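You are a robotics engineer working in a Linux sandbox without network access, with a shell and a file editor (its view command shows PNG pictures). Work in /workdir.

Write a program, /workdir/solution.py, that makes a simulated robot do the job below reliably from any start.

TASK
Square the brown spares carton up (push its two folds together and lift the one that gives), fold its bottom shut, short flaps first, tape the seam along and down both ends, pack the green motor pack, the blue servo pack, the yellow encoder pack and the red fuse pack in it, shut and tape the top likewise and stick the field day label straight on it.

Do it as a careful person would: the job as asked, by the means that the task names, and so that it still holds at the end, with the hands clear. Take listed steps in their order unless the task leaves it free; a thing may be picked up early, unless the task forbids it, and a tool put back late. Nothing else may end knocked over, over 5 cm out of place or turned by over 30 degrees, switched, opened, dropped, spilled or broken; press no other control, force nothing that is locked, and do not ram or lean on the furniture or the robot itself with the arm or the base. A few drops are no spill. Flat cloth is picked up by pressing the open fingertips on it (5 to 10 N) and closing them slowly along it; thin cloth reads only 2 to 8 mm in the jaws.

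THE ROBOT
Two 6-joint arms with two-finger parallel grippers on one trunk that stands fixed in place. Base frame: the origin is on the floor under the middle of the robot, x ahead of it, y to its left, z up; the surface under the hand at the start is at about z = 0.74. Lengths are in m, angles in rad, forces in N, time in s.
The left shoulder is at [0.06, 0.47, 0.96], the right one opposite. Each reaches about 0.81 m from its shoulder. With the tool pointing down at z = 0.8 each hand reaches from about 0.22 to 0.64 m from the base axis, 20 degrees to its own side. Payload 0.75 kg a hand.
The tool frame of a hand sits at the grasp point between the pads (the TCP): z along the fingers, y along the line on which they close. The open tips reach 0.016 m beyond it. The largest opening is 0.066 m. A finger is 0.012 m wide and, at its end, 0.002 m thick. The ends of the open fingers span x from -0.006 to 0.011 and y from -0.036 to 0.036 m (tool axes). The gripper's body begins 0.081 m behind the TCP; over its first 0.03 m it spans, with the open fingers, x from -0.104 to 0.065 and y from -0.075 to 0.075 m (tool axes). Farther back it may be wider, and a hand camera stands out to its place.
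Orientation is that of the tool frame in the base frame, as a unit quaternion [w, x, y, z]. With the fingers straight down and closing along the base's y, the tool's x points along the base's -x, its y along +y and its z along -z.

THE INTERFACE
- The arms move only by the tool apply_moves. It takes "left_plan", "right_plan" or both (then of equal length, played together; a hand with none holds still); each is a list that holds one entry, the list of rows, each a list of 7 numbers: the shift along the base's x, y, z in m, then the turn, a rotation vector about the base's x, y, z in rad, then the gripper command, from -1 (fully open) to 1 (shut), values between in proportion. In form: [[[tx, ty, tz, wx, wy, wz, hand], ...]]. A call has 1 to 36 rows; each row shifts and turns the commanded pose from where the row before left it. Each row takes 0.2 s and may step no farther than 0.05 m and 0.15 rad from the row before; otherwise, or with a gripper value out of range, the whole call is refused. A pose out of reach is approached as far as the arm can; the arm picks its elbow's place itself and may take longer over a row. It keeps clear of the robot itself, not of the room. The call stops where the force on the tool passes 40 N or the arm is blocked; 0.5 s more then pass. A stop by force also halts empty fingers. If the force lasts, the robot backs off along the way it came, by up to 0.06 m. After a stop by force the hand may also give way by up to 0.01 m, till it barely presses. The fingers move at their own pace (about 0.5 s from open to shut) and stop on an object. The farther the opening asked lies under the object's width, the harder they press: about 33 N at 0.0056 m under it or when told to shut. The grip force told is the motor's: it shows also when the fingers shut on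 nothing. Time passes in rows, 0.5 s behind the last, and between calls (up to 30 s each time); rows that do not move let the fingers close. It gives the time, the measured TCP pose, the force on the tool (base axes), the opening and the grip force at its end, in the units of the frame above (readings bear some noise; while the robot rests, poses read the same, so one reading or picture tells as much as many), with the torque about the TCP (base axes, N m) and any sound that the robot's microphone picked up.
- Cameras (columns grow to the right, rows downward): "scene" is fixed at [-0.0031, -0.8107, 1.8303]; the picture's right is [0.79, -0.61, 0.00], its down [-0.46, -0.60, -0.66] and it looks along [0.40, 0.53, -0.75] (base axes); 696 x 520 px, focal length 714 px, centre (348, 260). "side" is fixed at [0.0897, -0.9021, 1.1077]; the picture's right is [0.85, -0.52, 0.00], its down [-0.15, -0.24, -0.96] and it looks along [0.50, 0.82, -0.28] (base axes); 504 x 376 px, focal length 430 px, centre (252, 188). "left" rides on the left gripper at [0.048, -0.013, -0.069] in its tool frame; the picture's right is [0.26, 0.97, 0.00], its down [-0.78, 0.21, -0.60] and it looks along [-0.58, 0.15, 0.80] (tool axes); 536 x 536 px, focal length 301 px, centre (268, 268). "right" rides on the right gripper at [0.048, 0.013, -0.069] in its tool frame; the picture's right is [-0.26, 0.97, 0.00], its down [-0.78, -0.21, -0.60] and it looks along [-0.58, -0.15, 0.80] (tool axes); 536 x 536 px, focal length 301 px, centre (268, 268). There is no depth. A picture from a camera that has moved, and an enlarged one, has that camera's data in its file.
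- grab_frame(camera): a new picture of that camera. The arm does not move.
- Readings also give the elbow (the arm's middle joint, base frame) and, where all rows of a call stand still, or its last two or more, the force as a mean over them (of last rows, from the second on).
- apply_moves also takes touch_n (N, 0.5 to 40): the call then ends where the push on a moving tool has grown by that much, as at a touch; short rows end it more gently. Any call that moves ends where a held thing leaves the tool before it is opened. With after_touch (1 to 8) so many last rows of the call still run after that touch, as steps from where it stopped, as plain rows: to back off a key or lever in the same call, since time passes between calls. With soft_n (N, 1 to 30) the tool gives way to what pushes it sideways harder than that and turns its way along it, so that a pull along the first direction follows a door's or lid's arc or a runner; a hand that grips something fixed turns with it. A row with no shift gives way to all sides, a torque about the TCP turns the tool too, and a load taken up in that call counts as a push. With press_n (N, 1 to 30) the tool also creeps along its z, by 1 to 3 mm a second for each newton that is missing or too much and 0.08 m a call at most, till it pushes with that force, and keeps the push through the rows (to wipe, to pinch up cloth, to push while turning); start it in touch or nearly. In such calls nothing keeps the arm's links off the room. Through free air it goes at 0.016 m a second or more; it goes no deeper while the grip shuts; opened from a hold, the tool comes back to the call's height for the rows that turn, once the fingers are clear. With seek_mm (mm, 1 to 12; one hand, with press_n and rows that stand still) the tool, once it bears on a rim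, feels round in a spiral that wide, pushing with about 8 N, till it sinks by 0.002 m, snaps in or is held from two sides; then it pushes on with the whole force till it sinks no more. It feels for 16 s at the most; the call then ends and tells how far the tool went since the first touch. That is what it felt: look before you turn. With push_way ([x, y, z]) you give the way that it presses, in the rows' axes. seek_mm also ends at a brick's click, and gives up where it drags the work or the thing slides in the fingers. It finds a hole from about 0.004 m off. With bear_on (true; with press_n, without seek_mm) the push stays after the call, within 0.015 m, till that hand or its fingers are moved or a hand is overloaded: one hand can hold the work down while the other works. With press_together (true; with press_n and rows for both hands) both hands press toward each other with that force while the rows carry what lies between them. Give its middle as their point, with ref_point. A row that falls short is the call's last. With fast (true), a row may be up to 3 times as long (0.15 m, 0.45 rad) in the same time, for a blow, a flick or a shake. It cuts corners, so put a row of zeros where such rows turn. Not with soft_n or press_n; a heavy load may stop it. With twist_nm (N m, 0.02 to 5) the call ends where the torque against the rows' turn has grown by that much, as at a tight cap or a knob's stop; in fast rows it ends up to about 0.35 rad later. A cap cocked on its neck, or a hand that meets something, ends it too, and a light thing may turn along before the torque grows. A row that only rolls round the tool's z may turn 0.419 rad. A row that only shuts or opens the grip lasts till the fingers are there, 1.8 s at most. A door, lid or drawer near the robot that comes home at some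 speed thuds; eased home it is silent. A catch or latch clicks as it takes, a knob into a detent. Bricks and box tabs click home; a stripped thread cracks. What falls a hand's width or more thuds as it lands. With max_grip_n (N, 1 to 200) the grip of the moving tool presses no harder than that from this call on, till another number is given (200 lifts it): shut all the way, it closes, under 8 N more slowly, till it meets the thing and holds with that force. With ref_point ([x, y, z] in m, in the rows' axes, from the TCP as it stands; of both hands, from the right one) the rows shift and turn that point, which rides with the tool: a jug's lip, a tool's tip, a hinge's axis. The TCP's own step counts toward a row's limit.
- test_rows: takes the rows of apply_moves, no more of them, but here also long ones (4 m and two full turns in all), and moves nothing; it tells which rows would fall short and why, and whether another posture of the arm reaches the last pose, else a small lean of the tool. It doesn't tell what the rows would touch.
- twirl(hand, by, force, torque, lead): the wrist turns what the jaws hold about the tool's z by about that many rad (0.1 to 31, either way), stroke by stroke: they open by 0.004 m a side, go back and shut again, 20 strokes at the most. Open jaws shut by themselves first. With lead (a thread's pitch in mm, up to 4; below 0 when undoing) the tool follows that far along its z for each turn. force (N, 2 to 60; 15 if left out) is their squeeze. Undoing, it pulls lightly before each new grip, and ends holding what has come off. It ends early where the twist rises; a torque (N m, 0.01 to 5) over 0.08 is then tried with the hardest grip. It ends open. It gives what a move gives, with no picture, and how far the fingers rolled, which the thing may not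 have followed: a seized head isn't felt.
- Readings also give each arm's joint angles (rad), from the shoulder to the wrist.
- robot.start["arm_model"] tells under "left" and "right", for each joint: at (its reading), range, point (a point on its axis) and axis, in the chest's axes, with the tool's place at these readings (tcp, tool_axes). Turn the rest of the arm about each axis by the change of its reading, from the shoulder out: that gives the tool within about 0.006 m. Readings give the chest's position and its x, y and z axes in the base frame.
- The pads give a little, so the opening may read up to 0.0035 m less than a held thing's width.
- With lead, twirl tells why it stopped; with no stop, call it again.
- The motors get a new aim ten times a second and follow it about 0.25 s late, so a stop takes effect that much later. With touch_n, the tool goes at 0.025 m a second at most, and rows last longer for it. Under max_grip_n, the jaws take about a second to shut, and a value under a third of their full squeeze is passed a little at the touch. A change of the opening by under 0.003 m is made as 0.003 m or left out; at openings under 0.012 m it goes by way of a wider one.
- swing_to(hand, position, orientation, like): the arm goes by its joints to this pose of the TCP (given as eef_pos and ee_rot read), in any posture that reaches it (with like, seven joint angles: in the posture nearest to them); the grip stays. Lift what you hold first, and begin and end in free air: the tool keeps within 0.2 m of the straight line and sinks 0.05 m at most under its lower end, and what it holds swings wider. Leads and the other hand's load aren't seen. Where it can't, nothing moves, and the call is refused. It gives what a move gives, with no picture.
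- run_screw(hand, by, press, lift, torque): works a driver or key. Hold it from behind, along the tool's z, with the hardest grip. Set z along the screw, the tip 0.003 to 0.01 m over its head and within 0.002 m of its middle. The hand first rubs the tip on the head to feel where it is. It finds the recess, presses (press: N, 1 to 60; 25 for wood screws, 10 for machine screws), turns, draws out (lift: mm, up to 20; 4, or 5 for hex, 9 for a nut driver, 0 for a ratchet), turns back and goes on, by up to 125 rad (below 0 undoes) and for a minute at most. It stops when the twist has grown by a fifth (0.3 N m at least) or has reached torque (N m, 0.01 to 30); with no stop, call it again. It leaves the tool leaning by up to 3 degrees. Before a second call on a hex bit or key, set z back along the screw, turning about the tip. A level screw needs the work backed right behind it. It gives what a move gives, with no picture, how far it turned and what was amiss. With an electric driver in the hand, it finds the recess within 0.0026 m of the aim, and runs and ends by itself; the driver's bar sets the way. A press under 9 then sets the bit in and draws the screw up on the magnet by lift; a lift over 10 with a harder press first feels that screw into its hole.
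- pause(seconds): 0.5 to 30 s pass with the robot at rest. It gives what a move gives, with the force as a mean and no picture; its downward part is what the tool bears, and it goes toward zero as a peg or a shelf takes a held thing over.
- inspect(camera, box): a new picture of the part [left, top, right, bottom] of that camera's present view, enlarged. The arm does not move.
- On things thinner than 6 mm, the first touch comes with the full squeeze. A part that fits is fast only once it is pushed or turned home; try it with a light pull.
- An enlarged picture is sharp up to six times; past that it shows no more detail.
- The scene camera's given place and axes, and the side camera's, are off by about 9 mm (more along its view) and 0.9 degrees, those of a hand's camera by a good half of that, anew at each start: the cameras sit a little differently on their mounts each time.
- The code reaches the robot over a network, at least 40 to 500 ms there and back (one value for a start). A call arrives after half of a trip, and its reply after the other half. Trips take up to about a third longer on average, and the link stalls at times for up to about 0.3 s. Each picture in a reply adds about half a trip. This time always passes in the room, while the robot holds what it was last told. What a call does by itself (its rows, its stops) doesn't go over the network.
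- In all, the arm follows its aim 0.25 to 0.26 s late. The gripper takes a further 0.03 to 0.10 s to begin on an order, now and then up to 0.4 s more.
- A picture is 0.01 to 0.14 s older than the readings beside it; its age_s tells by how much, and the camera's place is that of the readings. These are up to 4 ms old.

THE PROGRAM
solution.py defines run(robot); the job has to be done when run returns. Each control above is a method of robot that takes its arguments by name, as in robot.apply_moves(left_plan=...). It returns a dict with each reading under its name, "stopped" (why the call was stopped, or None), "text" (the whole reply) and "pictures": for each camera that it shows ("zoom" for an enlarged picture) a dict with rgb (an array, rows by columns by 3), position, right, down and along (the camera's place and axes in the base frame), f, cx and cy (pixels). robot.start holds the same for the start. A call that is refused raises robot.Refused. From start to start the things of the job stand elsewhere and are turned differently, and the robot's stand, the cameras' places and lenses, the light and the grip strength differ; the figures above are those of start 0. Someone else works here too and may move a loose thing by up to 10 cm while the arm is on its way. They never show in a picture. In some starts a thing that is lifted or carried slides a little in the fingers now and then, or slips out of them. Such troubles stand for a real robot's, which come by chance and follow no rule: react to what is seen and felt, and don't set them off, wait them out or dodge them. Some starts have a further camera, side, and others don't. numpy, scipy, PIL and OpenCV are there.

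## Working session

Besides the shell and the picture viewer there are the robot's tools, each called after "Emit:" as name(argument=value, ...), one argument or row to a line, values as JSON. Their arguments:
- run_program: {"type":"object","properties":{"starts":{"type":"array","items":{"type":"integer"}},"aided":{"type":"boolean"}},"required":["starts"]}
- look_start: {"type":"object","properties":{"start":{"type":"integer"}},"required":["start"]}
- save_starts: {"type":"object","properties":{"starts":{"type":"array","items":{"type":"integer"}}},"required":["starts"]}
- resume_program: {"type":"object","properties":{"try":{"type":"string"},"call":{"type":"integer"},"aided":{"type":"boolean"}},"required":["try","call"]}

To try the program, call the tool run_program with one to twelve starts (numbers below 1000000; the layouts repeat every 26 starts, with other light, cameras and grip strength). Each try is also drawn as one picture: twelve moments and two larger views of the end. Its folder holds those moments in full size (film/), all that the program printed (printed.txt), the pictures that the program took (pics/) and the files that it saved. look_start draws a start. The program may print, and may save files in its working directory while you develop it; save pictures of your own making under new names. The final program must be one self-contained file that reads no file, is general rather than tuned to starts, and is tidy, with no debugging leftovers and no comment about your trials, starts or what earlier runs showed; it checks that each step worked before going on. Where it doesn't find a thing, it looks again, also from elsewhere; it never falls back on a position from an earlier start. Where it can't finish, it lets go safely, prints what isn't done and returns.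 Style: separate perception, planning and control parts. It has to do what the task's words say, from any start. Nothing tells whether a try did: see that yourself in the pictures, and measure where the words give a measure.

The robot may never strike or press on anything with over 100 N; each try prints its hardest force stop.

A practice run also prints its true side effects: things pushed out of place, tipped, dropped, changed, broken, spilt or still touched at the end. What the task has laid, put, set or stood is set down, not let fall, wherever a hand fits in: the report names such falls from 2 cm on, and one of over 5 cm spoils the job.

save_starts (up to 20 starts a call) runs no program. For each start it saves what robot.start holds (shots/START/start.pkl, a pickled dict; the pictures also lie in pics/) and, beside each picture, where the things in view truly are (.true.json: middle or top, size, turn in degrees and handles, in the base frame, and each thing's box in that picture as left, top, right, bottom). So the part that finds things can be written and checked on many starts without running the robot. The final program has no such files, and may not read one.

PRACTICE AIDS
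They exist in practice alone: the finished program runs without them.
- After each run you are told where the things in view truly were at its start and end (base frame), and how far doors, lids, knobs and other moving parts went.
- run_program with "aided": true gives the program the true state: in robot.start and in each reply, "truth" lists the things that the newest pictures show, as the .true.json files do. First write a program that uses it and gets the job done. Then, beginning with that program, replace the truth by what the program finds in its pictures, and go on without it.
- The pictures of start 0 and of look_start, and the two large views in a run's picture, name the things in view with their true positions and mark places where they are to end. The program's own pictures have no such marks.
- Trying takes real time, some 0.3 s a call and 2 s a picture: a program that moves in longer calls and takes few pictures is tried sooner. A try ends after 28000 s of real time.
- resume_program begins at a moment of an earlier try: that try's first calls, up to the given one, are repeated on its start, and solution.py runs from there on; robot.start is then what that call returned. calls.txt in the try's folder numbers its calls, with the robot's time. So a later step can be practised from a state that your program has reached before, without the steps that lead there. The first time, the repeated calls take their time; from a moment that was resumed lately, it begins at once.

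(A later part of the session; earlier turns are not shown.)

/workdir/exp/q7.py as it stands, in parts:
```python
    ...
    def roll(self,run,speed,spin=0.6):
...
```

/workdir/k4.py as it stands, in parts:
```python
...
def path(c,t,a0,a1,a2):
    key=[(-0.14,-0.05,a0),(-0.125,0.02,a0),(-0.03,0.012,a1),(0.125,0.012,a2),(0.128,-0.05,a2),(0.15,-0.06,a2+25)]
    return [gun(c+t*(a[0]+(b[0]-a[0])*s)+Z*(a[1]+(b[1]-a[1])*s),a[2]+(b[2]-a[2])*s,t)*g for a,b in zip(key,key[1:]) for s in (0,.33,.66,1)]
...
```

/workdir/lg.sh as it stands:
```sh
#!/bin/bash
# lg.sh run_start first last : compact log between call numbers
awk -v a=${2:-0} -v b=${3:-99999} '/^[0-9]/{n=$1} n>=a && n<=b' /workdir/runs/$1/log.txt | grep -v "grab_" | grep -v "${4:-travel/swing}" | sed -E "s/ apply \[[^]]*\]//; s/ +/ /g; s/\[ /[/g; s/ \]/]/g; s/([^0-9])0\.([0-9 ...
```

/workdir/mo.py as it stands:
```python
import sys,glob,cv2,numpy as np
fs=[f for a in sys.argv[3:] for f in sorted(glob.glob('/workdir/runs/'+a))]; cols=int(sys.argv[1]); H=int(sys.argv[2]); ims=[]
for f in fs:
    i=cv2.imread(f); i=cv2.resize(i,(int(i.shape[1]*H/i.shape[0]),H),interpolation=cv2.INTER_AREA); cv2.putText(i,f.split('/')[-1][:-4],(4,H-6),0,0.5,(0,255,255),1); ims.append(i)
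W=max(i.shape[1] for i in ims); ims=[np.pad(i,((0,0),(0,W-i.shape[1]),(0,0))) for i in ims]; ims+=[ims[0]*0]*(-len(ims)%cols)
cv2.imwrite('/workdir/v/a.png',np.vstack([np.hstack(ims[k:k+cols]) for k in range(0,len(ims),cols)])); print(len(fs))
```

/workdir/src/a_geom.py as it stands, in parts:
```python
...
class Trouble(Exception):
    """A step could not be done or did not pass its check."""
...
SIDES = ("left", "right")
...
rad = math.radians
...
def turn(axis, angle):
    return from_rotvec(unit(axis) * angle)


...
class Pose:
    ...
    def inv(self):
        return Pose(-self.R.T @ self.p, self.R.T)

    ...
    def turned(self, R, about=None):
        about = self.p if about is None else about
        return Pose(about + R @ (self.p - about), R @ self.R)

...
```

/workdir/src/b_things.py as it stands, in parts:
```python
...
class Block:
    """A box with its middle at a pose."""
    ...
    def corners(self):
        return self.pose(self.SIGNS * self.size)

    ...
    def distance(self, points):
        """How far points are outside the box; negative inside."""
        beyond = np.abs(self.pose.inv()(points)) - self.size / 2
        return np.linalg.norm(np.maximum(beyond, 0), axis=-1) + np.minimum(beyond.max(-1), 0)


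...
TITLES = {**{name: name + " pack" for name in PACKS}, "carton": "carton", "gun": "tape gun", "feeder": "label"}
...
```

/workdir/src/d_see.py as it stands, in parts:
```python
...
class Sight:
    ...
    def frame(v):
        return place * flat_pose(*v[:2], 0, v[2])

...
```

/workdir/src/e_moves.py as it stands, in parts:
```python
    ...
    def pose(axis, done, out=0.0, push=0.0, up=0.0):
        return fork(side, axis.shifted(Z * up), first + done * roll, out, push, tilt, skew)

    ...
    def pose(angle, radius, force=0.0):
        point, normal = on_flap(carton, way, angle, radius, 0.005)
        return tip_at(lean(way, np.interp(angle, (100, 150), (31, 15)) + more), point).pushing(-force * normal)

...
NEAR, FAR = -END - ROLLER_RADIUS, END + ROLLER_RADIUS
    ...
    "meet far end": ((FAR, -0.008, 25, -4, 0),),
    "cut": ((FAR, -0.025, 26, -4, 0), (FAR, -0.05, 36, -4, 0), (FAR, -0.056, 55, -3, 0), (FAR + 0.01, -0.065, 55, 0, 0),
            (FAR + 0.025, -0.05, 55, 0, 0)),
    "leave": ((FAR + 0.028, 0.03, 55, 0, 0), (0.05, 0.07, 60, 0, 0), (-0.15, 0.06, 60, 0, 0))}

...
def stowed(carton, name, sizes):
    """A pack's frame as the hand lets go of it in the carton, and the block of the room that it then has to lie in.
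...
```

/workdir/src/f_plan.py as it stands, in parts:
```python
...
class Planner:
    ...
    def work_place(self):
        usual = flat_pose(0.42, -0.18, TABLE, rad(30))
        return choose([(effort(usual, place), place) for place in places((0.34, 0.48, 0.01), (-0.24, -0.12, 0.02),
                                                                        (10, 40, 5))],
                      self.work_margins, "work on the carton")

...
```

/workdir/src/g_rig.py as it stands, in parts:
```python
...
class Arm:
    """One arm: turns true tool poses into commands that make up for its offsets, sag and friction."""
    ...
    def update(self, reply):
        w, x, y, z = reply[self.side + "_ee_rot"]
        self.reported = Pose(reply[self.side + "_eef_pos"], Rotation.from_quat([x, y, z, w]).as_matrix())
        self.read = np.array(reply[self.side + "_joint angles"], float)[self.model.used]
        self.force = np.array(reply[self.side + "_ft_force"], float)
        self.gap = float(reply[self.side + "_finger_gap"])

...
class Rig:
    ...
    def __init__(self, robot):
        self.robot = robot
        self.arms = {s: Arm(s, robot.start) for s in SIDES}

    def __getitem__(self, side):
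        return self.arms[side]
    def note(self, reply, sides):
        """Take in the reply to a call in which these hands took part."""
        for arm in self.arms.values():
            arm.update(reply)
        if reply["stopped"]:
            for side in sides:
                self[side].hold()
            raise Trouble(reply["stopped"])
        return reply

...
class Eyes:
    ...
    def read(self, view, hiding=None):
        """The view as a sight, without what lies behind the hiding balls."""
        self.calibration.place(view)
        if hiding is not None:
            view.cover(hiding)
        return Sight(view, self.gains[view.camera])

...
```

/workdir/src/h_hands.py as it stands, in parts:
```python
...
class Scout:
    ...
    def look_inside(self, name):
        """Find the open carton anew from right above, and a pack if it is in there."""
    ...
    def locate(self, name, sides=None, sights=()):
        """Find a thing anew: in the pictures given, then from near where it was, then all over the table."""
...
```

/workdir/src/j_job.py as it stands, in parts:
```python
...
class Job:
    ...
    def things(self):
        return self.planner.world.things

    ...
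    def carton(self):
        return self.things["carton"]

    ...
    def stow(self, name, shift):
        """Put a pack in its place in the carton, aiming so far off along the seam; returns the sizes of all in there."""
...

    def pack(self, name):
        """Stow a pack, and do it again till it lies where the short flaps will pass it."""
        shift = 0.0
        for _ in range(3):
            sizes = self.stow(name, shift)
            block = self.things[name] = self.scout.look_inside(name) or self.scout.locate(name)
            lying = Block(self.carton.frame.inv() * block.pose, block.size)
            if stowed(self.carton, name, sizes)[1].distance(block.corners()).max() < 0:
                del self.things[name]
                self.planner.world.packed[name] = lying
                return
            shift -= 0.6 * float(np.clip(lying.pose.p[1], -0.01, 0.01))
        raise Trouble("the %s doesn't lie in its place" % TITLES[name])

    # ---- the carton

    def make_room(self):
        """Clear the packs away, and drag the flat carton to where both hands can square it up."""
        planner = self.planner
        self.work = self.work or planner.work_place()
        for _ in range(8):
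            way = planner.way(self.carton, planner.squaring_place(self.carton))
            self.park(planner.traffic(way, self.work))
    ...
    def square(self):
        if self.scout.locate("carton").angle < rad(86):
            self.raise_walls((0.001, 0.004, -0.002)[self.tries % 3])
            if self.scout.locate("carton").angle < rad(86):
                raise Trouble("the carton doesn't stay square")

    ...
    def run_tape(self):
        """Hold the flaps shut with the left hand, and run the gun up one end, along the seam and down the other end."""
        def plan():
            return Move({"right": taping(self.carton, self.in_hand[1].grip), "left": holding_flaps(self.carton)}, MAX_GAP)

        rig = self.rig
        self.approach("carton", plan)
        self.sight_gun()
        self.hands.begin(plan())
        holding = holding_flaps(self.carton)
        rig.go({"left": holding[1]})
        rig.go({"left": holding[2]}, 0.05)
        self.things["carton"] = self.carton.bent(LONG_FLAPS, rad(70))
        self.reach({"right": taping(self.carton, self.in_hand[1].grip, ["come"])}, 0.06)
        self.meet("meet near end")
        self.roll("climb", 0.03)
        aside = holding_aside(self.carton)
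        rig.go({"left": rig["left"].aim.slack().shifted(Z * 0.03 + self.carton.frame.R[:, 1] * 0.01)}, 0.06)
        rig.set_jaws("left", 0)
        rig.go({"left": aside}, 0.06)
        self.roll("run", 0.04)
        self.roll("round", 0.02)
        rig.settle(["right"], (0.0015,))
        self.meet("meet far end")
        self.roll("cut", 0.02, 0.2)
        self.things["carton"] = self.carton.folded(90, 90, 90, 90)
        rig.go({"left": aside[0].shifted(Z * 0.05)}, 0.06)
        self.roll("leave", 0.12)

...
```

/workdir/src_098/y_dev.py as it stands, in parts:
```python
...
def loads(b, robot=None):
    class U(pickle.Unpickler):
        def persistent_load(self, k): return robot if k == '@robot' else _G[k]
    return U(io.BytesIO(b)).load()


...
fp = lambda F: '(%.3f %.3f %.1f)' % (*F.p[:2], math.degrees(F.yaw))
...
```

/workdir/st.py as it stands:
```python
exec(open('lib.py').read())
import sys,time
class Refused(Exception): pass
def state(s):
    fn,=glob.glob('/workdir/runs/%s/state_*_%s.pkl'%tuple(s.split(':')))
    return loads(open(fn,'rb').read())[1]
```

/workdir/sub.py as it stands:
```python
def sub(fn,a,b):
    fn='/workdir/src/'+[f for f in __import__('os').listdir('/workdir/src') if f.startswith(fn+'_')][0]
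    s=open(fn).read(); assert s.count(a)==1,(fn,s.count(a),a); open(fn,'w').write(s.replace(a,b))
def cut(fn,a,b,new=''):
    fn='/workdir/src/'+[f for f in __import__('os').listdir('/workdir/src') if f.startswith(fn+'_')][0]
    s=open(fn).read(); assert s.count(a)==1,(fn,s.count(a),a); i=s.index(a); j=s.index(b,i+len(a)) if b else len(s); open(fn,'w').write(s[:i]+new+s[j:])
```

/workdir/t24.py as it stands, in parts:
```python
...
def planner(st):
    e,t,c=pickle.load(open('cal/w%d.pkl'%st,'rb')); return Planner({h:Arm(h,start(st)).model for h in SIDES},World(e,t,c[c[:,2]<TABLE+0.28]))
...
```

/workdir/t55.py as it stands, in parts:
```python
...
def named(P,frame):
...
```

```bash
cd /workdir; cat > /tmp/ed.py <<'E'
from sub import *
sub('e','''    "cut": ((FAR, -0.025, 26, -4, 0), (FAR, -0.05, 36, -4, 0), (FAR, -0.056, 55, -3, 0), (FAR + 0.01, -0.065, 55, 0, 0),
            (FAR + 0.025, -0.05, 55, 0, 0)),
''','''    "cut": ((FAR, -0.025, 26, -4, 0), (FAR, -0.05, 36, -4, 0), (FAR, -0.056, 55, -4, 0)),
    "cut deeper": ((FAR, -0.059, 61, -5, 0),),
    "cut deepest": ((FAR, -0.062, 67, -6, 0),),
    "draw off": ((FAR + 0.01, -0.067, 58, 0, 0), (FAR + 0.025, -0.05, 55, 0, 0)),
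''')
sub('j','''        self.roll("cut", 0.02, 0.2)
''','''        for run in ("cut", "cut deeper", "cut deepest"):
            self.roll(run, 0.02, 0.2)
            if "snap" in rig.heard:
                break
        self.roll("draw off", 0.02, 0.2)
''')
sub('g','''        self.arms = {s: Arm(s, robot.start) for s in SIDES}
''','''        self.arms = {s: Arm(s, robot.start) for s in SIDES}
        self.heard = ""  # the sounds of the last call
''')
sub('g','''            arm.update(reply)
        if reply["stopped"]:''','''            arm.update(reply)
        self.heard = reply["text"].partition("heard:")[2].partition("\\n")[0]
        if reply["stopped"]:''')
E
PYTHONPATH=. python3 /tmp/ed.py; for s in 18 19 22; do echo == $s; W=210 ./lg.sh 102_start$s 0 260 | awk '/STEP 2/{f=1} /STEP 3/{f=0} f' | grep "push\|TROUBLE\|find_\|settle\|reach"; done
```

```text
== 18
# find_sleeve sleeve(.412 -.088 -96.9) 2 .2s TRUE in [.369, -.083, .818] y-97.0 tNone bb=0 bw=178 fb=0 ft=0 lb=0 lt=0 lw=2 rb=0 rw=2
132 195s square/raise_walls/reach |l p[.43 .036 .758] e[0 -2 2] f[-4 3 1] g0 |r p[.378 -.371 .757] e[-2 0 -1] f[2 0 -4] g0
133 195s raise_walls/reach/settle |l p[.429 .039 .754] e[-1 1 -2] f[1 -1 -1] g0 |r p[.383 -.372 .76] e[3 0 2] f[-1 0 -2] g0
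134 196s raise_walls/reach/settle |l p[.43 .038 .755] e[0 0 -1] f[1 -1 -3] g0 |r p[.379 -.37 .758] e[-1 1 0] f[0 0 1] g0
136 200s square/raise_walls/push |l p[.415 .023 .756] e[-15 -14 4] f[-2 2 0] g0 |r p[.373 -.324 .767] e[-9 32 8] f[0 -1 -2] g0
137 204s square/raise_walls/push |l p[.421 .031 .754] e[-9 -7 2] f[-2 0 1] g0 |r p[.378 -.313 .834] e[-6 22 4] f[1 0 -2] g0
138 208s square/raise_walls/push |l p[.42 .033 .752] e[-9 -5 0] f[-1 -2 7] g0 |r p[.383 -.356 .759] e[1 1 1] f[1 0 1] g0
# TROUBLE the fold doesn't give
# find_sleeve sleeve(.398 -.100 -92.3) 2 .2s TRUE in [.358, -.098, .818] y-92.0 tNone bb=0 bw=178 fb=0 ft=0 lb=0 lt=0 lw=2 rb=0 rw=2
160 237s square/raise_walls/reach |l p[.406 .025 .759] e[0 -2 3] f[-3 2 1] g0 |r p[.388 -.385 .761] e[-2 0 -1] f[1 1 -3] g0
161 238s raise_walls/reach/settle |l p[.407 .027 .756] e[1 1 -1] f[-3 2 2] g0 |r p[.391 -.386 .762] e[2 -1 1] f[-1 -1 -3] g0
162 239s raise_walls/reach/settle |r p[.388 -.382 .762] e[-1 2 0] f[1 -1 2] g0
164 243s square/raise_walls/push |l p[.396 .017 .754] e[-10 -10 1] f[0 1 1] g0 |r p[.376 -.334 .769] e[-14 36 7] f[1 1 -3] g0
165 247s square/raise_walls/push |l p[.397 .019 .753] e[-9 -7 1] f[-1 -2 4] g0 |r p[.383 -.324 .837] e[-8 24 4] f[0 0 -3] g0
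166 251s square/raise_walls/push |l p[.396 .019 .752] e[-10 -7 -1] f[-1 -4 10] g0 |r p[.391 -.368 .761] e[1 1 -1] f[-1 1 2] g0
# TROUBLE the fold doesn't give
# find_sleeve sleeve(.398 -.106 -91.7) 2 .1s TRUE in [.357, -.106, .818] y-92.0 tNone bb=0 bw=178 fb=0 ft=0 lb=0 lt=0 lw=2 rb=0 rw=2
188 280s square/raise_walls/reach |l p[.404 .019 .76] e[0 -1 2] f[-3 3 2] g0 |r p[.391 -.391 .753] e[-1 0 -2] f[3 0 -3] g0
189 281s raise_walls/reach/settle |l p[.404 .02 .757] e[0 0 -1] f[-4 3 2] g0 |r p[.391 -.392 .755] e[0 0 0] f[3 -1 -3] g0
191 285s square/raise_walls/push |l p[.412 .027 .753] e[8 7 0] f[0 12 0] g0 |r p[.385 -.363 .762] e[-7 13 7] f[2 -13 0] g0
192 289s square/raise_walls/push |l p[.412 .028 .752] e[8 8 -1] f[2 6 5] g0 |r p[.391 -.341 .831] e[-2 14 5] f[0 -5 -3] g0
193 294s square/raise_walls/push |l p[.413 .028 .752] e[9 8 -1] f[-1 6 12] g0 |r p[.398 -.219 .906] e[1 4 3] f[-4 -3 3] g0
# find_sleeve sleeve(.402 -.106 -91.7) 91 .2s TRUE in [.36, -.105, .818] y-92.0 tNone bb=0 bt=0 bw=88 lb=0 lt=0 lw=91 rb=0 rt=0 rw=91
== 19
# find_sleeve sleeve(.418 -.105 -90.0) 2 .1s TRUE in [.377, -.106, .818] y-90.0 tNone bb=0 bw=178 fb=0 ft=0 lb=0 lt=0 lw=2 rb=0 rw=2
132 182s square/raise_walls/reach |l p[.421 .019 .758] e[1 -2 2] f[-4 3 2] g0 |r p[.419 -.39 .759] e[-1 1 0] f[4 -1 -3] g0
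133 183s raise_walls/reach/settle |l p[.42 .022 .756] e[0 1 0] f[0 -1 1] g0
135 186s square/raise_walls/push |l p[.429 .03 .752] e[9 9 0] f[1 12 0] g0 |r p[.413 -.362 .764] e[-7 14 4] f[2 -13 -2] g0
136 191s square/raise_walls/push |l p[.431 .032 .751] e[11 11 0] f[2 7 6] g0 |r p[.419 -.348 .835] e[-1 5 4] f[-1 -9 -1] g0
137 194s square/raise_walls/push |l p[.429 .031 .751] e[9 10 -1] f[2 2 10] g0 |r p[.42 -.375 .759] e[0 0 0] f[-2 0 2] g0
# TROUBLE the fold doesn't give
# find_sleeve sleeve(.421 -.090 -91.1) 2 .2s TRUE in [.381, -.089, .818] y-92.0 tNone bb=0 bw=178 fb=0 ft=0 lb=0 lt=0 lw=2 rb=0 rw=2
159 225s square/raise_walls/reach |l p[.427 .036 .756] e[1 0 1] f[-3 3 2] g0 |r p[.416 -.375 .76] e[-2 0 -2] f[3 -1 -4] g0
160 226s raise_walls/reach/settle |r p[.419 -.375 .762] e[1 0 0] f[3 -1 -3] g0
161 226s raise_walls/reach/settle |l p[.427 .036 .755] e[1 0 0] f[-3 2 2] g0
163 230s square/raise_walls/push |l p[.416 .024 .755] e[-11 -12 4] f[-1 1 0] g0 |r p[.405 -.322 .77] e[-13 39 8] f[2 0 -4] g0
164 235s square/raise_walls/push |l p[.415 .027 .751] e[-11 -8 1] f[1 -2 4] g0 |r p[.412 -.313 .84] e[-7 26 6] f[0 1 -2] g0
165 238s square/raise_walls/push |l p[.415 .028 .751] e[-11 -8 0] f[-1 -5 9] g0 |r p[.419 -.361 .762] e[1 0 0] f[-3 -1 1] g0
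# TROUBLE the fold doesn't give
# find_sleeve sleeve(.419 -.097 -90.3) 2 .2s TRUE in [.379, -.097, .818] y-90.0 tNone bb=0 bw=178 fb=0 ft=0 lb=0 lt=0 lw=2 rb=0 rw=2
187 268s square/raise_walls/reach |l p[.422 .028 .756] e[0 -2 1] f[-3 3 2] g0 |r p[.418 -.382 .754] e[-2 0 -2] f[3 -1 -3] g0
188 268s raise_walls/reach/settle |l p[.423 .03 .755] e[1 1 0] f[-3 2 1] g0 |r p[.422 -.382 .757] e[2 0 1] f[-1 0 -3] g0
189 269s raise_walls/reach/settle |l p[.422 .03 .754] e[0 1 -1] f[0 -1 0] g0 |r p[.419 -.382 .756] e[-1 0 0] f[3 -1 -2] g0
191 273s square/raise_walls/push |l p[.431 .038 .752] e[9 9 1] f[-1 12 0] g0 |r p[.412 -.353 .762] e[-8 14 5] f[2 -13 0] g0
192 277s square/raise_walls/push |l p[.431 .038 .752] e[9 9 1] f[1 7 5] g0 |r p[.415 -.329 .832] e[-5 16 4] f[0 -6 -2] g0
193 281s square/raise_walls/push |l p[.432 .038 .751] e[10 9 0] f[0 6 13] g0 |r p[.421 -.21 .907] e[0 3 3] f[-4 -4 2] g0
# find_sleeve sleeve(.424 -.096 -90.3) 91 .2s TRUE in [.383, -.095, .818] y-90.0 tNone bb=0 bt=0 bw=88 lb=0 lt=0 lw=91 rb=0 rt=0 rw=91
== 22
# find_sleeve sleeve(.417 -.169 -82.0) 2 .2s TRUE in [.372, -.177, .818] y-83.0 tNone bb=0 bw=178 fb=0 ft=0 lb=0 lt=0 lw=2 rb=0 rw=2
197 285s square/raise_walls/reach |l p[.402 -.043 .756] e[0 0 1] f[-4 3 1] g0 |r p[.459 -.451 .758] e[-1 0 -2] f[4 -1 -3] g0
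198 286s raise_walls/reach/settle |r p[.459 -.451 .761] e[-1 0 0] f[4 -2 -3] g0
200 289s square/raise_walls/push |l p[.391 -.055 .755] e[-11 -11 5] f[-1 1 0] g0 |r p[.441 -.387 .766] e[-16 49 5] f[0 1 1] g0
201 294s square/raise_walls/push |l p[.393 -.048 .751] e[-9 -5 0] f[-1 1 4] g0 |r p[.444 -.384 .834] e[-11 30 2] f[4 -1 -2] g0
202 297s square/raise_walls/push |l p[.392 -.048 .75] e[-10 -5 -1] f[-1 -4 8] g0 |r p[.459 -.437 .761] e[2 -1 1] f[-1 0 0] g0
# TROUBLE the fold doesn't give
# find_sleeve sleeve(.413 -.176 -79.0) 2 .1s TRUE in [.37, -.188, .818] y-80.0 tNone bb=0 bw=178 fb=0 ft=0 lb=0 lt=0 lw=2 rb=0 rw=2
224 328s square/raise_walls/reach |l p[.391 -.052 .757] e[0 0 2] f[-3 4 2] g0 |r p[.468 -.455 .759] e[-2 1 -3] f[5 -1 -3] g0
225 329s raise_walls/reach/settle |l p[.391 -.052 .755] e[0 0 0] f[-3 3 2] g0 |r p[.471 -.456 .763] e[1 -1 1] f[0 -1 -4] g0
226 329s raise_walls/reach/settle |r p[.47 -.456 .763] e[0 0 1] f[2 0 1] g0
228 333s square/raise_walls/push |l p[.386 -.061 .756] e[-5 -9 5] f[-2 2 -1] g0 |r p[.45 -.392 .766] e[-18 49 3] f[0 0 0] g0
229 338s square/raise_walls/push |l p[.385 -.056 .751] e[-6 -4 0] f[-2 0 4] g0 |r p[.452 -.387 .836] e[-11 32 2] f[4 -1 -2] g0
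230 341s square/raise_walls/push |l p[.385 -.056 .75] e[-6 -4 -1] f[0 -4 6] g0 |r p[.468 -.44 .763] e[1 1 1] f[-2 1 2] g0
# TROUBLE the fold doesn't give
# find_sleeve sleeve(.414 -.182 -77.3) 2 .2s TRUE in [.37, -.194, .818] y-78.0 tNone bb=0 bw=178 fb=0 ft=0 lb=0 lt=0 lw=2 rb=0 rw=2
252 372s square/raise_walls/reach |l p[.388 -.059 .756] e[0 0 2] f[-3 4 2] g0 |r p[.477 -.459 .754] e[-1 0 -2] f[4 -1 -3] g0
253 372s raise_walls/reach/settle |l p[.388 -.059 .753] e[0 -1 -1] f[-3 4 2] g0 |r p[.478 -.46 .756] e[-1 0 0] f[4 -1 -4] g0
255 376s square/raise_walls/push |l p[.403 -.05 .752] e[14 8 2] f[-2 13 1] g0 |r p[.466 -.44 .758] e[-9 5 1] f[4 -17 0] g0
256 381s square/raise_walls/push |l p[.404 -.048 .75] e[15 10 0] f[0 8 9] g0 |r p[.466 -.414 .833] e[-5 9 5] f[5 -10 0] g0
257 385s square/raise_walls/push |l p[.403 -.049 .75] e[15 10 0] f[2 2 8] g0 |r p[.443 -.29 .908] e[1 4 4] f[4 -1 -1] g0
```

```bash
cd /workdir; cat > /tmp/t.py <<'E'
import glob,re
for d in sorted(glob.glob('runs/0[789]*_start*')+glob.glob('runs/10*_start*')):
    try: L=open(d+'/log.txt').read().split('\n')
    except: continue
    out=[]
    for i,l in enumerate(L):
        if 'raise_walls/push' in l and 'raise_walls/push' not in L[i-1]:
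            m=re.search(r'\|r p\[(.*?)\] e\[(.*?)\] f\[(.*?)\]',l)
            ok='doesn' not in ' '.join(L[i:i+5])
            out.append('%s z%.0f e%s f%s'%('OK ' if ok else 'BAD',1000*float(m.group(1).split()[2])-740,m.group(2).split()[1:],m.group(3).split()[1]))
    if out: print(d[5:],' | '.join(out).replace("'",""))
E
python3 /tmp/t.py
```

```text
085_start0 OK  z22 e[10, 2] f-15
085_start1 OK  z24 e[14, 5] f-13
085_start2 OK  z23 e[7, 2] f-15
085_start3 OK  z22 e[6, 1] f-20
085_start4 OK  z26 e[12, 2] f-14
085_start5 OK  z26 e[13, 4] f-14
085_start6 OK  z24 e[13, 4] f-13
085_start7 OK  z26 e[12, 4] f-14
085_start9 OK  z25 e[7, 3] f-17
095_start10 OK  z27 e[13, 3] f-14
095_start11 OK  z23 e[9, 3] f-15
095_start12 OK  z26 e[13, 5] f-13
095_start13 OK  z23 e[10, 3] f-15
095_start14 OK  z25 e[14, 2] f-14
095_start15 BAD z26 e[13, 4] f-12 | BAD z32 e[35, 6] f-1 | OK  z23 e[15, 4] f-12
095_start16 OK  z26 e[11, 2] f-15
095_start17 OK  z21 e[10, 0] f-16
095_start8 OK  z20 e[-1, -2] f-18
102_start18 BAD z27 e[32, 8] f-1 | BAD z29 e[36, 7] f1 | OK  z22 e[13, 7] f-13
102_start19 BAD z24 e[14, 4] f-13 | BAD z30 e[39, 8] f0 | OK  z22 e[14, 5] f-13
102_start20 OK  z25 e[9, 5] f-16
102_start21 OK  z24 e[7, 2] f-16
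102_start22 BAD z26 e[49, 5] f1 | BAD z26 e[49, 3] f0 | OK  z18 e[5, 1] f-17
102_start23 OK  z27 e[8, 2] f-14
102_start24 OK  z24 e[10, 4] f-15
102_start25 OK  z26 e[9, 4] f-14
102_start34 OK  z21 e[2, -1] f-18
```

```bash
cd /workdir; cat > /tmp/ed.py <<'E'
from sub import *
sub('j','(0.001, 0.004, -0.002)[self.tries % 3]','(-0.002, -0.004, 0.001)[self.tries % 3]')
cut('j','    def pack(self, name):','    # ---- the carton','''    def pack(self, name):
        """Stow a pack, and try again if it doesn't lie where the short flaps pass it with room to spare."""
        shift = 0.0
        for _ in range(3):
            sizes = self.stow(name, shift)
            block = self.things[name] = self.scout.look_inside(name) or self.scout.locate(name)
            lying = Block(self.carton.frame.inv() * block.pose, block.size)
            astray = stowed(self.carton, name, sizes)[1].distance(block.corners()).max()
            if astray < 0.008 * self.tries:
                del self.things[name]
                self.planner.world.packed[name] = lying
                return
            shift -= 0.6 * float(np.clip(lying.pose.p[1], -0.01, 0.01))
        raise Trouble("the %s doesn't lie in its place" % TITLES[name])

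''')
E
PYTHONPATH=. python3 /tmp/ed.py; cat runs/102_start22/printed.txt;  W=250 ./lg.sh 102_start22 0 2600 xxxx | awk '/STEP 13/{f=1} f' | grep -B12 -A14 "TROUBLE" | head -120
```

```text
Trouble in squaring the carton up: the fold doesn't give.
Trouble in squaring the carton up: the fold doesn't give.
Trouble in taping its top: stopped in row 3 (right hand): the held thing left the tool; the commanded pose is now the measured one.
Trouble in sticking the label on: stopped in row 4 (right hand): the arm was blocked (hand on something outside); the commanded pose is now the measured one.
done 992 1524.2
792 1167s g/meet/roll |r p[.248 .083 .937] e[-3 -1 -8] f[-3 13 -6] g23
# met carton(.418 -.140 37.4) up [90. 90. 70. 70.] [-3.4 12.6 -5.7]
793 1175s tape/run_tape/roll |r p[.284 .044 .972] e[2 1 7] f[-1 -5 -4] g23 || heard: rip, snap
794 1177s attempt/tape/run_tape |l p[.423 -.047 .943] e[2 2 -2] f[1 -1 -3] g0
795 1182s tape/run_tape/roll |r p[.477 -.207 1.085] e[2 1 4] f[4 4 -4] g22
796 1184s return_gun/travel/swing |r p[.487 -.284 .958] e[3 1 5] f[0 0 -3] g22
797 1186s return_gun/travel/swing |r p[.495 -.365 .897] e[3 0 4] f[0 0 -3] g22
798 1187s travel/swing/swing |r p[.504 -.452 .887] e[2 -3 5] f[0 1 -2] g22
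799 swing {'hand': 'right'} 1189s travel/swing/jump |r p[.502 -.362 .897] e[0 88 15] f[0 1 -3] g22
800 1190s return_gun/travel/swing |r p[.504 -.447 .878] e[3 -1 4] f[0 -1 -3] g22
801 1192s return_gun/travel/swing |r p[.51 -.527 .856] e[4 -1 6] f[-3 1 -4] g22
802 1193s return_gun/travel/swing STOP=stopped in row 3 (right hand): the held thing left the tool;  |r p[.521 -.561 .855] e[5 46 22] f[-1 1 0] g0 || stopped in row 3 (right hand): the held thing left the tool; the commanded pose is now the measured 
# TROUBLE stopped in row 3 (right hand): the held thing left the tool; 
804 1195s rec/recover/withdraw |l p[.424 -.024 1.011] e[1 2 -11] f[1 0 -3] g0
805 1199s rec/recover/withdraw |r p[.51 -.567 1.037] e[4 -2 8] f[2 -1 -2] g0
806 swing {'hand': 'left'} 1199s take_over/take_over/jump |l p[.424 -.025 1.013] e[1 2 -8] f[1 -2 0] g0
807 swing {'hand': 'right'} 1200s take_over/take_over/jump |r p[.51 -.567 1.037] e[5 -2 9] f[-1 1 -2] g0
808 1203s begin/travel/swing |r p[.423 -.628 1.011] e[1 0 0] f[-3 2 -1] g0
809 1204s begin/travel/set_jaws |r p[.422 -.628 1.011] e[1 0 0] f[0 0 0] g66
811 1206s begin/travel/swing |r p[.404 -.537 .921] e[1 0 1] f[4 -1 0] g66
# find_gun (.558 -.481 -57.1) up0 z[-.1 .1 1.] .6s 
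813 1210s begin/travel/swing |r p[.487 -.368 .892] e[1 2 1] f[-4 0 0] g66
814 1211s begin/travel/set_jaws |r p[.487 -.368 .892] e[1 2 1] f[-2 -1 0] g52
817 1214s begin/travel/swing |r p[.458 -.585 1.061] e[1 0 -1] f[2 0 -2] g52
818 1215s begin/travel/set_jaws |r p[.458 -.585 1.062] e[1 0 0] f[1 -1 -2] g66
820 1217s begin/travel/swing |r p[.429 -.498 .971] e[0 -1 0] f[4 -1 0] g66
# find_gun (.573 -.472 -49.8) up1 z[.8 .6 0.] .4s 
--
906 1361s begin/travel/swing |r p[.548 -.314 .953] e[0 -3 3] f[-4 -2 0] g66
# STEP 14 sticking the label on 907
908 1364s begin/travel/swing |r p[.522 -.207 .995] e[1 0 0] f[6 3 0] g66
# find_feeder (.623 -.149 21.6) .2s 
910 1374s begin/travel/swing |l p[.318 -.008 1.008] e[1 1 0] f[1 -1 -2] g66
911 1375s begin/travel/set_jaws |l p[.318 -.009 1.011] e[2 0 2] f[0 -1 -1] g45
912 1378s begin/travel/swing |r p[.513 -.264 1.01] e[1 -1 1] f[-6 -1 -3] g66
913 1379s begin/travel/set_jaws |r p[.513 -.264 1.011] e[0 -1 2] f[-7 -2 -1] g45
917 1381s g/carry/reach |l p[.328 -.023 .85] e[0 0 1] f[1 -2 1] g45 |r p[.501 -.251 .849] e[0 -2 0] f[0 0 1] g45
918 1382s carry/reach/settle |r p[.501 -.249 .848] e[0 1 0] f[1 0 1] g45
919 1384s slide/g/carry |l p[.341 -.046 .846] e[-1 -5 8] f[-16 26 2] g45 |r p[.491 -.247 .836] e[3 -16 -3] f[17 -15 -3] g45
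920 1386s slide/g/carry STOP=stopped in row 4 (right hand): the arm was blocked (hand on something outside);  |l p[.336 -.045 .846] e[-84 -146 7] f[-4 6 0] g45 |r p[.491 -.247 .84] e[71 -107 1] f[-4 -1 1] g45 || stopped in row 4 (right hand): the arm
# TROUBLE stopped in row 4 (right hand): the arm was blocked (hand on something outside); 
922 1389s rec/recover/withdraw |l p[.334 -.039 1.038] e[6 -6 8] f[1 -1 -3] g45
923 1393s rec/recover/withdraw |r p[.504 -.258 1.037] e[5 1 6] f[-5 -1 -2] g45
924 swing {'hand': 'left'} 1393s take_over/take_over/jump |l p[.334 -.04 1.041] e[6 -7 11] f[0 0 0] g45
925 swing {'hand': 'right'} 1394s take_over/take_over/jump |r p[.504 -.259 1.038] e[5 0 8] f[-2 0 -1] g45
926 1396s begin/travel/swing |l p[.328 .011 1.021] e[0 0 1] f[-2 5 -1] g45
927 1397s begin/travel/set_jaws |l p[.328 .01 1.021] e[0 0 1] f[-1 2 0] g66
929 1400s begin/travel/swing |r p[.343 -.204 1.066] e[1 0 -2] f[4 4 1] g45
930 1402s begin/travel/set_jaws |r p[.343 -.204 1.066] e[1 0 -1] f[1 1 1] g66
# find_carton carton(.423 -.143 36.1) up [90. 90. 90. 90.] .1s TRUE in [.422, -.147, .748] y-54.0 tNone bb=90 bt=90 bw=88 ft=90 lb=89 lt=93 lw=91 rt=93 rw=91
# find_label None .0s 
932 1404s begin/travel/swing |r p[.521 -.21 .997] e[2 -3 2] f[-4 -2 -1] g66
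# find_feeder (.624 -.148 21.6) .2s 
934 1413s travel/swing/swing |l p[.289 -.03 .96] e[1 0 -2] f[3 -4 -2] g66
935 swing {'hand': 'left'} 1414s travel/swing/jump |l p[.334 -.05 1.03] e[46 -20 67] f[0 0 -2] g66
```

```bash
cd /workdir; W=330 ./lg.sh 102_start22 918 992 xxxx | grep -v "swing\|set_jaws"; grep -n "920 " runs/102_start22/log.txt | cut -c1-500; ls runs/102_start22/s_9*; python3 mo.py 3 450 "102_start22/s_9*" 
```

```text
918 1382s carry/reach/settle |r p[.501 -.249 .848] e[0 1 0] f[1 0 1] g45
919 1384s slide/g/carry |l p[.341 -.046 .846] e[-1 -5 8] f[-16 26 2] g45 |r p[.491 -.247 .836] e[3 -16 -3] f[17 -15 -3] g45
920 1386s slide/g/carry STOP=stopped in row 4 (right hand): the arm was blocked (hand on something outside);  |l p[.336 -.045 .846] e[-84 -146 7] f[-4 6 0] g45 |r p[.491 -.247 .84] e[71 -107 1] f[-4 -1 1] g45 || stopped in row 4 (right hand): the arm was blocked (hand on something outside); the commanded pose is now the measured
# TROUBLE stopped in row 4 (right hand): the arm was blocked (hand on something outside); 
922 1389s rec/recover/withdraw |l p[.334 -.039 1.038] e[6 -6 8] f[1 -1 -3] g45
923 1393s rec/recover/withdraw |r p[.504 -.258 1.037] e[5 1 6] f[-5 -1 -2] g45
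# find_carton carton(.423 -.143 36.1) up [90. 90. 90. 90.] .1s TRUE in [.422, -.147, .748] y-54.0 tNone bb=90 bt=90 bw=88 ft=90 lb=89 lt=93 lw=91 rt=93 rw=91
# find_label None .0s 
# find_feeder (.624 -.148 21.6) .2s 
943 1423s g/carry/reach |l p[.334 -.022 .842] e[0 0 1] f[-2 3 2] g45 |r p[.507 -.259 .851] e[0 -1 2] f[1 1 1] g45
944 1424s carry/reach/settle |r p[.506 -.257 .847] e[-1 1 -2] f[1 0 1] g45
945 1424s carry/reach/settle |r p[.509 -.258 .85] e[2 0 2] f[-6 -1 2] g45
946 1427s slide/g/carry |l p[.347 -.043 .838] e[0 -3 7] f[-14 21 -2] g45 |r p[.495 -.252 .837] e[1 -11 -2] f[18 -15 -2] g45
947 1431s slide/g/carry |l p[.388 .141 .833] e[1 -2 2] f[-1 12 -2] g45 |r p[.462 -.105 .838] e[11 -9 0] f[6 -15 -3] g45
948 1432s slide/g/carry |l p[.387 .142 .833] e[1 -2 4] f[-8 18 2] g45 |r p[.464 -.105 .838] e[12 -8 1] f[5 -16 1] g45
949 1435s slide/g/carry |l p[.376 .182 1.001] e[0 0 0] f[-1 0 -2] g45 |r p[.462 -.135 1.006] e[1 0 -3] f[1 1 -2] g45
# find_carton carton(.423 .022 16.7) up [90. 90. 90. 90.] .1s TRUE in [.422, .019, .748] y-73.0 tNone bb=90 bt=90 bw=88 ft=90 lb=89 lt=93 lw=91 rt=93 rw=91
958 inspe {'camera': 'scene', 'box': [179, 97, 420, 277]} 1446s g/<lambda>/snap
# find_feeder (.623 -.148 21.9) .2s 
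965 1459s label/peel/reach |r p[.547 -.18 .819] e[0 1 2] f[-2 -1 2] g30
966 1460s peel/reach/settle |r p[.548 -.182 .818] e[1 -1 1] f[-2 -2 2] g30
967 1461s peel/reach/settle |r p[.545 -.182 .815] e[-1 0 -2] f[1 0 1] g30
968 1462s label/peel/reach |r p[.584 -.167 .817] e[0 0 -1] f[-2 -2 1] g30
970 1470s attempt/label/peel |r p[.509 -.197 .956] e[0 0 -1] f[0 1 -3] g0
975 1489s label/stick/reach |r p[.4 -.007 .911] e[-2 1 2] f[0 0 1] g0
976 1490s stick/reach/settle |r p[.402 -.007 .911] e[0 1 1] f[-4 -3 1] g0
977 1493s attempt/label/stick |r p[.406 -.024 .862] e[-1 2 3] f[-1 -2 5] g0
980 1501s attempt/label/stick |l p[.387 .025 .861] e[-3 3 0] f[-3 6 20] g30
982 1507s attempt/label/stick |r p[.426 -.093 .933] e[-1 1 -2] f[2 1 -3] g8
983 1513s attempt/label/stick |l p[.4 -.014 .954] e[-1 1 -2] f[0 0 -3] g30
# find_carton carton(.422 .022 16.1) up [90. 90. 90. 90.] .1s TRUE in [.423, .018, .748] y-73.0 tNone bb=90 bt=90 bw=88 ft=90 lt=93 lw=91 rb=89 rt=93 rw=91
# find_label (array([.391, .014, .846]), array([0. , 0. , -74.033])) .0s 
# STEP 15 clearing the hands 990
992 inspe {'camera': 'scene', 'box': [178, 97, 420, 277]} 1524s g/<lambda>/snap
1015:920 apply [('l', 17), ('r', 17)] t=1386.1 slide/g/carry STOP=stopped in row 4 (right hand): the arm was blocked (hand on something outside); the commanded pose is now the measured one |l p[ 0.336 -0.045  0.846] e[ -84 -146    7] f[-4  6  0] g45 |r p[ 0.491 -0.247  0.84 ] e[  71 -107    1] f[-4 -1  1] g45 || stopped in row 4 (right hand): the arm was blocked (hand on something outside); the commanded pose is now the measured one
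runs/102_start22/s_905_end.png
runs/102_start22/s_907_end.png
runs/102_start22/s_921_fail.png
runs/102_start22/s_958_c.png
runs/102_start22/s_992_c.png
5
```

View /workdir/v/a.png

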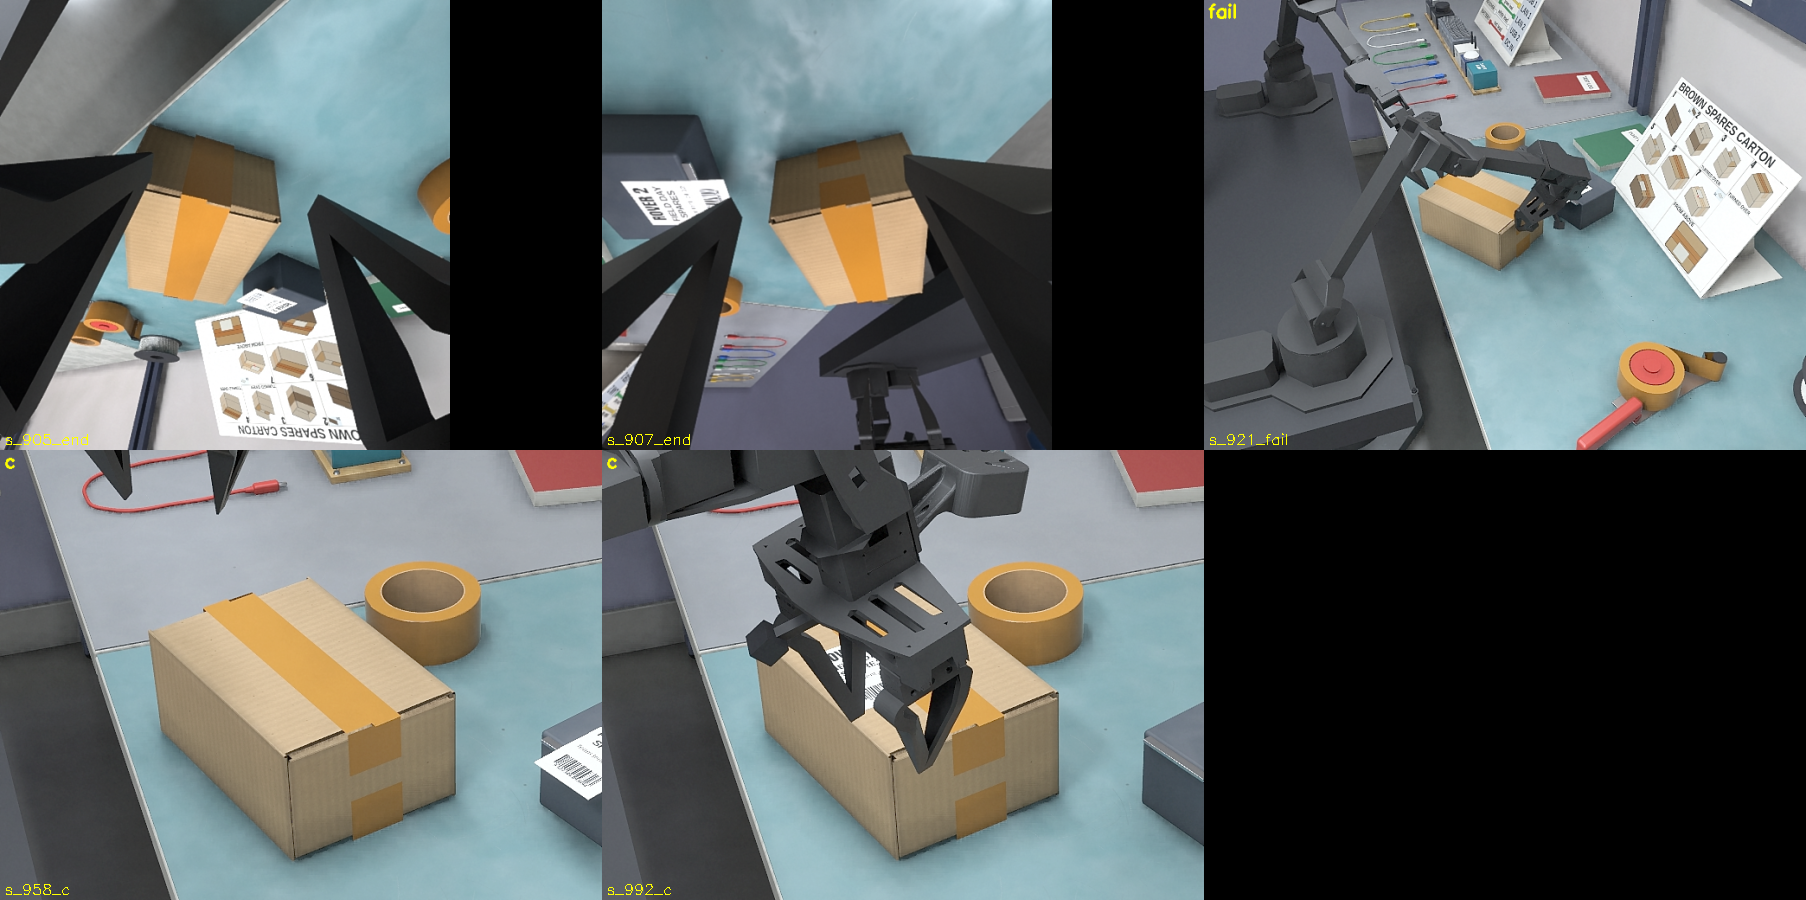

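```bash
cd /workdir; ls runs/102_start24/pics | wc -l; ls runs/102_start24/pics | sed -n 1,40p | tr '\n' ' '; ls v/ | head -50 | tr '\n' ' '; grep -l -i "poster" *.py exp/*.py 2>/dev/null | head; python3 - <<'E'
import cv2,numpy as np
im=cv2.imread('/workdir/runs/102_start22/s_921_fail.png'); print(im.shape)
c=im[80:350,460:696]; cv2.imwrite('/workdir/v/a.png',cv2.resize(c,None,fx=4,fy=4,interpolation=cv2.INTER_CUBIC))
E
```

```text
406
000_left.json 000_left.png 000_right.json 000_right.png 000_scene.json 000_scene.png 000_side.json 000_side.png 004_left.json 004_left.png 005_right.json 005_right.png 006_scene.json 006_scene.png 008_left.json 008_left.png 009_right.json 009_right.png 012_left.json 012_left.png 013_right.json 013_right.png 015_left.json 015_left.png 016_right.json 016_right.png 018_left.json 018_left.png 020_right.json 020_right.png 022_left.json 022_left.png 023_right.json 023_right.png 026_left.json 026_left.png 027_right.json 027_right.png 029_left.json 029_left.png a.png b.png lay0.png lay1.png (520, 696, 3)
```

View /workdir/v/a.png

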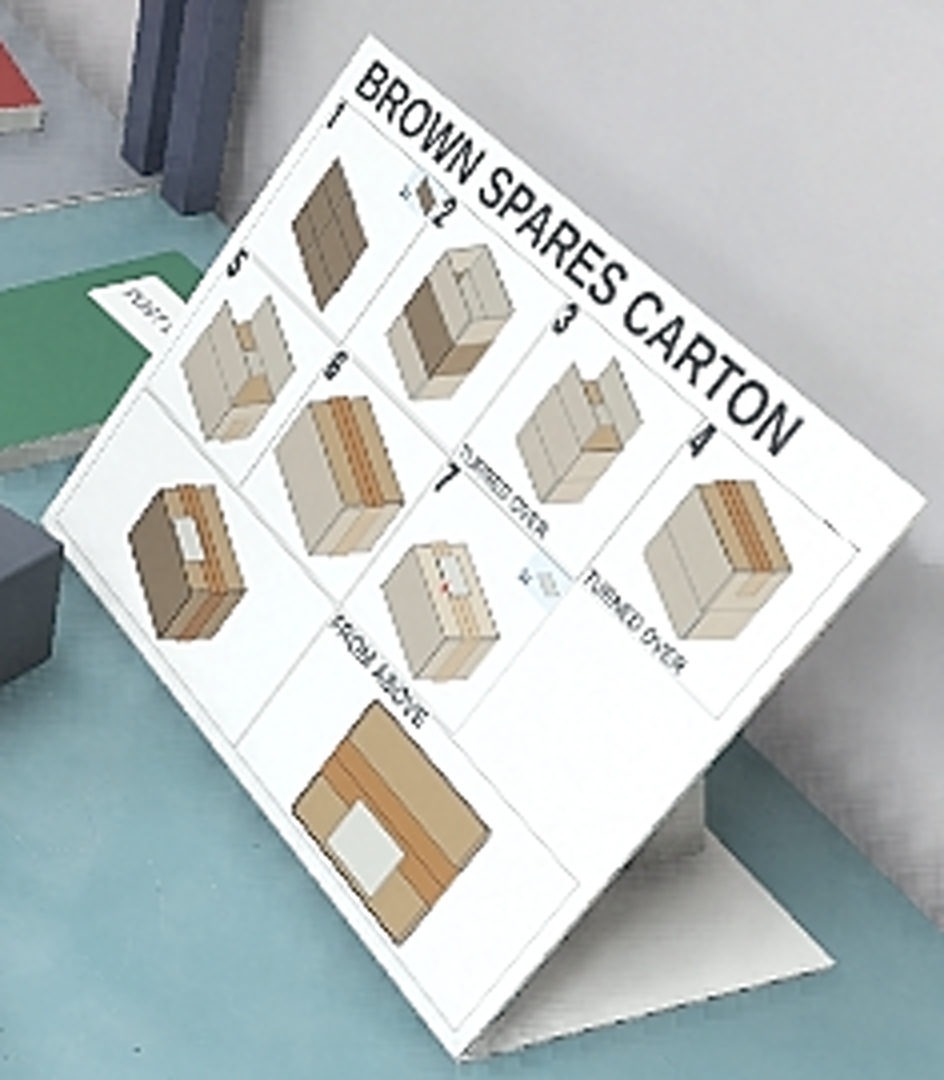

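```bash
cd /workdir; cat dry.sh; cat > t56.py <<'E'
exec(open('t55.py').read().split("if __name__")[0])
seen={}
for d in sorted(glob.glob('runs/0[89]*_start*')+glob.glob('runs/10*_start*')):
    fs=sorted(glob.glob(d+'/state_01_*.pkl'),key=lambda f:int(f.split('_')[-1][:-4]))
    if fs and os.path.exists(d+'/state_00_0.pkl'): seen[int(d.split('start')[-1])]=fs[0]
for st in sorted(seen)[int(sys.argv[1])::2]:
    J=loads(open(seen[st],'rb').read())[1]; P=J.planner; t=time.time()
    try: w=P.work_place()
    except Trouble: print(st,'NONE'); continue
    t=time.time()-t; o=named(P,w); ks=sorted(o,key=o.get)[:3]
    s=''
    for dy in (-3,3):
        o2=named(P,w.turned(turn(Z,rad(dy)))); k=min(o2,key=o2.get); s+=' | %+d %s=%.2f'%(dy,k,o2[k])
    print(st,fp(w),'%.0fs'%t,' '.join('%s=%.2f'%(k,o[k]) for k in ks),s,flush=True)
E
(python3 t56.py 0 > /tmp/o0 2>&1 & python3 t56.py 1 > /tmp/o1 2>&1; wait); cat /tmp/o0 /tmp/o1 | sort -n
```

```text
cd /workdir; export OMP_NUM_THREADS=1 OPENBLAS_NUM_THREADS=1; python3 dry2.py ${1:-0 2 3 5 8 9} > /tmp/a.txt 2>&1 & python3 dry2.py ${2:-11 12 13 17 20 24} > /tmp/b.txt 2>&1; wait; cat /tmp/a.txt /tmp/b.txt | cut -c1-260
           ~~~~~~~~~~~~^^
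           ~~~~~~~~~~~~^^
    try: w=P.work_place()
    try: w=P.work_place()
  File "/workdir/t56.py", line 8, in <module>
  File "/workdir/t56.py", line 8, in <module>
  File "<string>", line 315, in both_ends
  File "<string>", line 315, in both_ends
  File "<string>", line 335, in best
  File "<string>", line 335, in best
  File "<string>", line 339, in rolling
  File "<string>", line 339, in rolling
  File "<string>", line 374, in work_margins
  File "<string>", line 374, in work_margins
  File "<string>", line 380, in work_place
  File "<string>", line 380, in work_place
  File "<string>", line 45, in choose
  File "<string>", line 45, in choose
AttributeError: 'World' object has no attribute 'packed'
AttributeError: 'World' object has no attribute 'packed'
Traceback (most recent call last):
Traceback (most recent call last):
```

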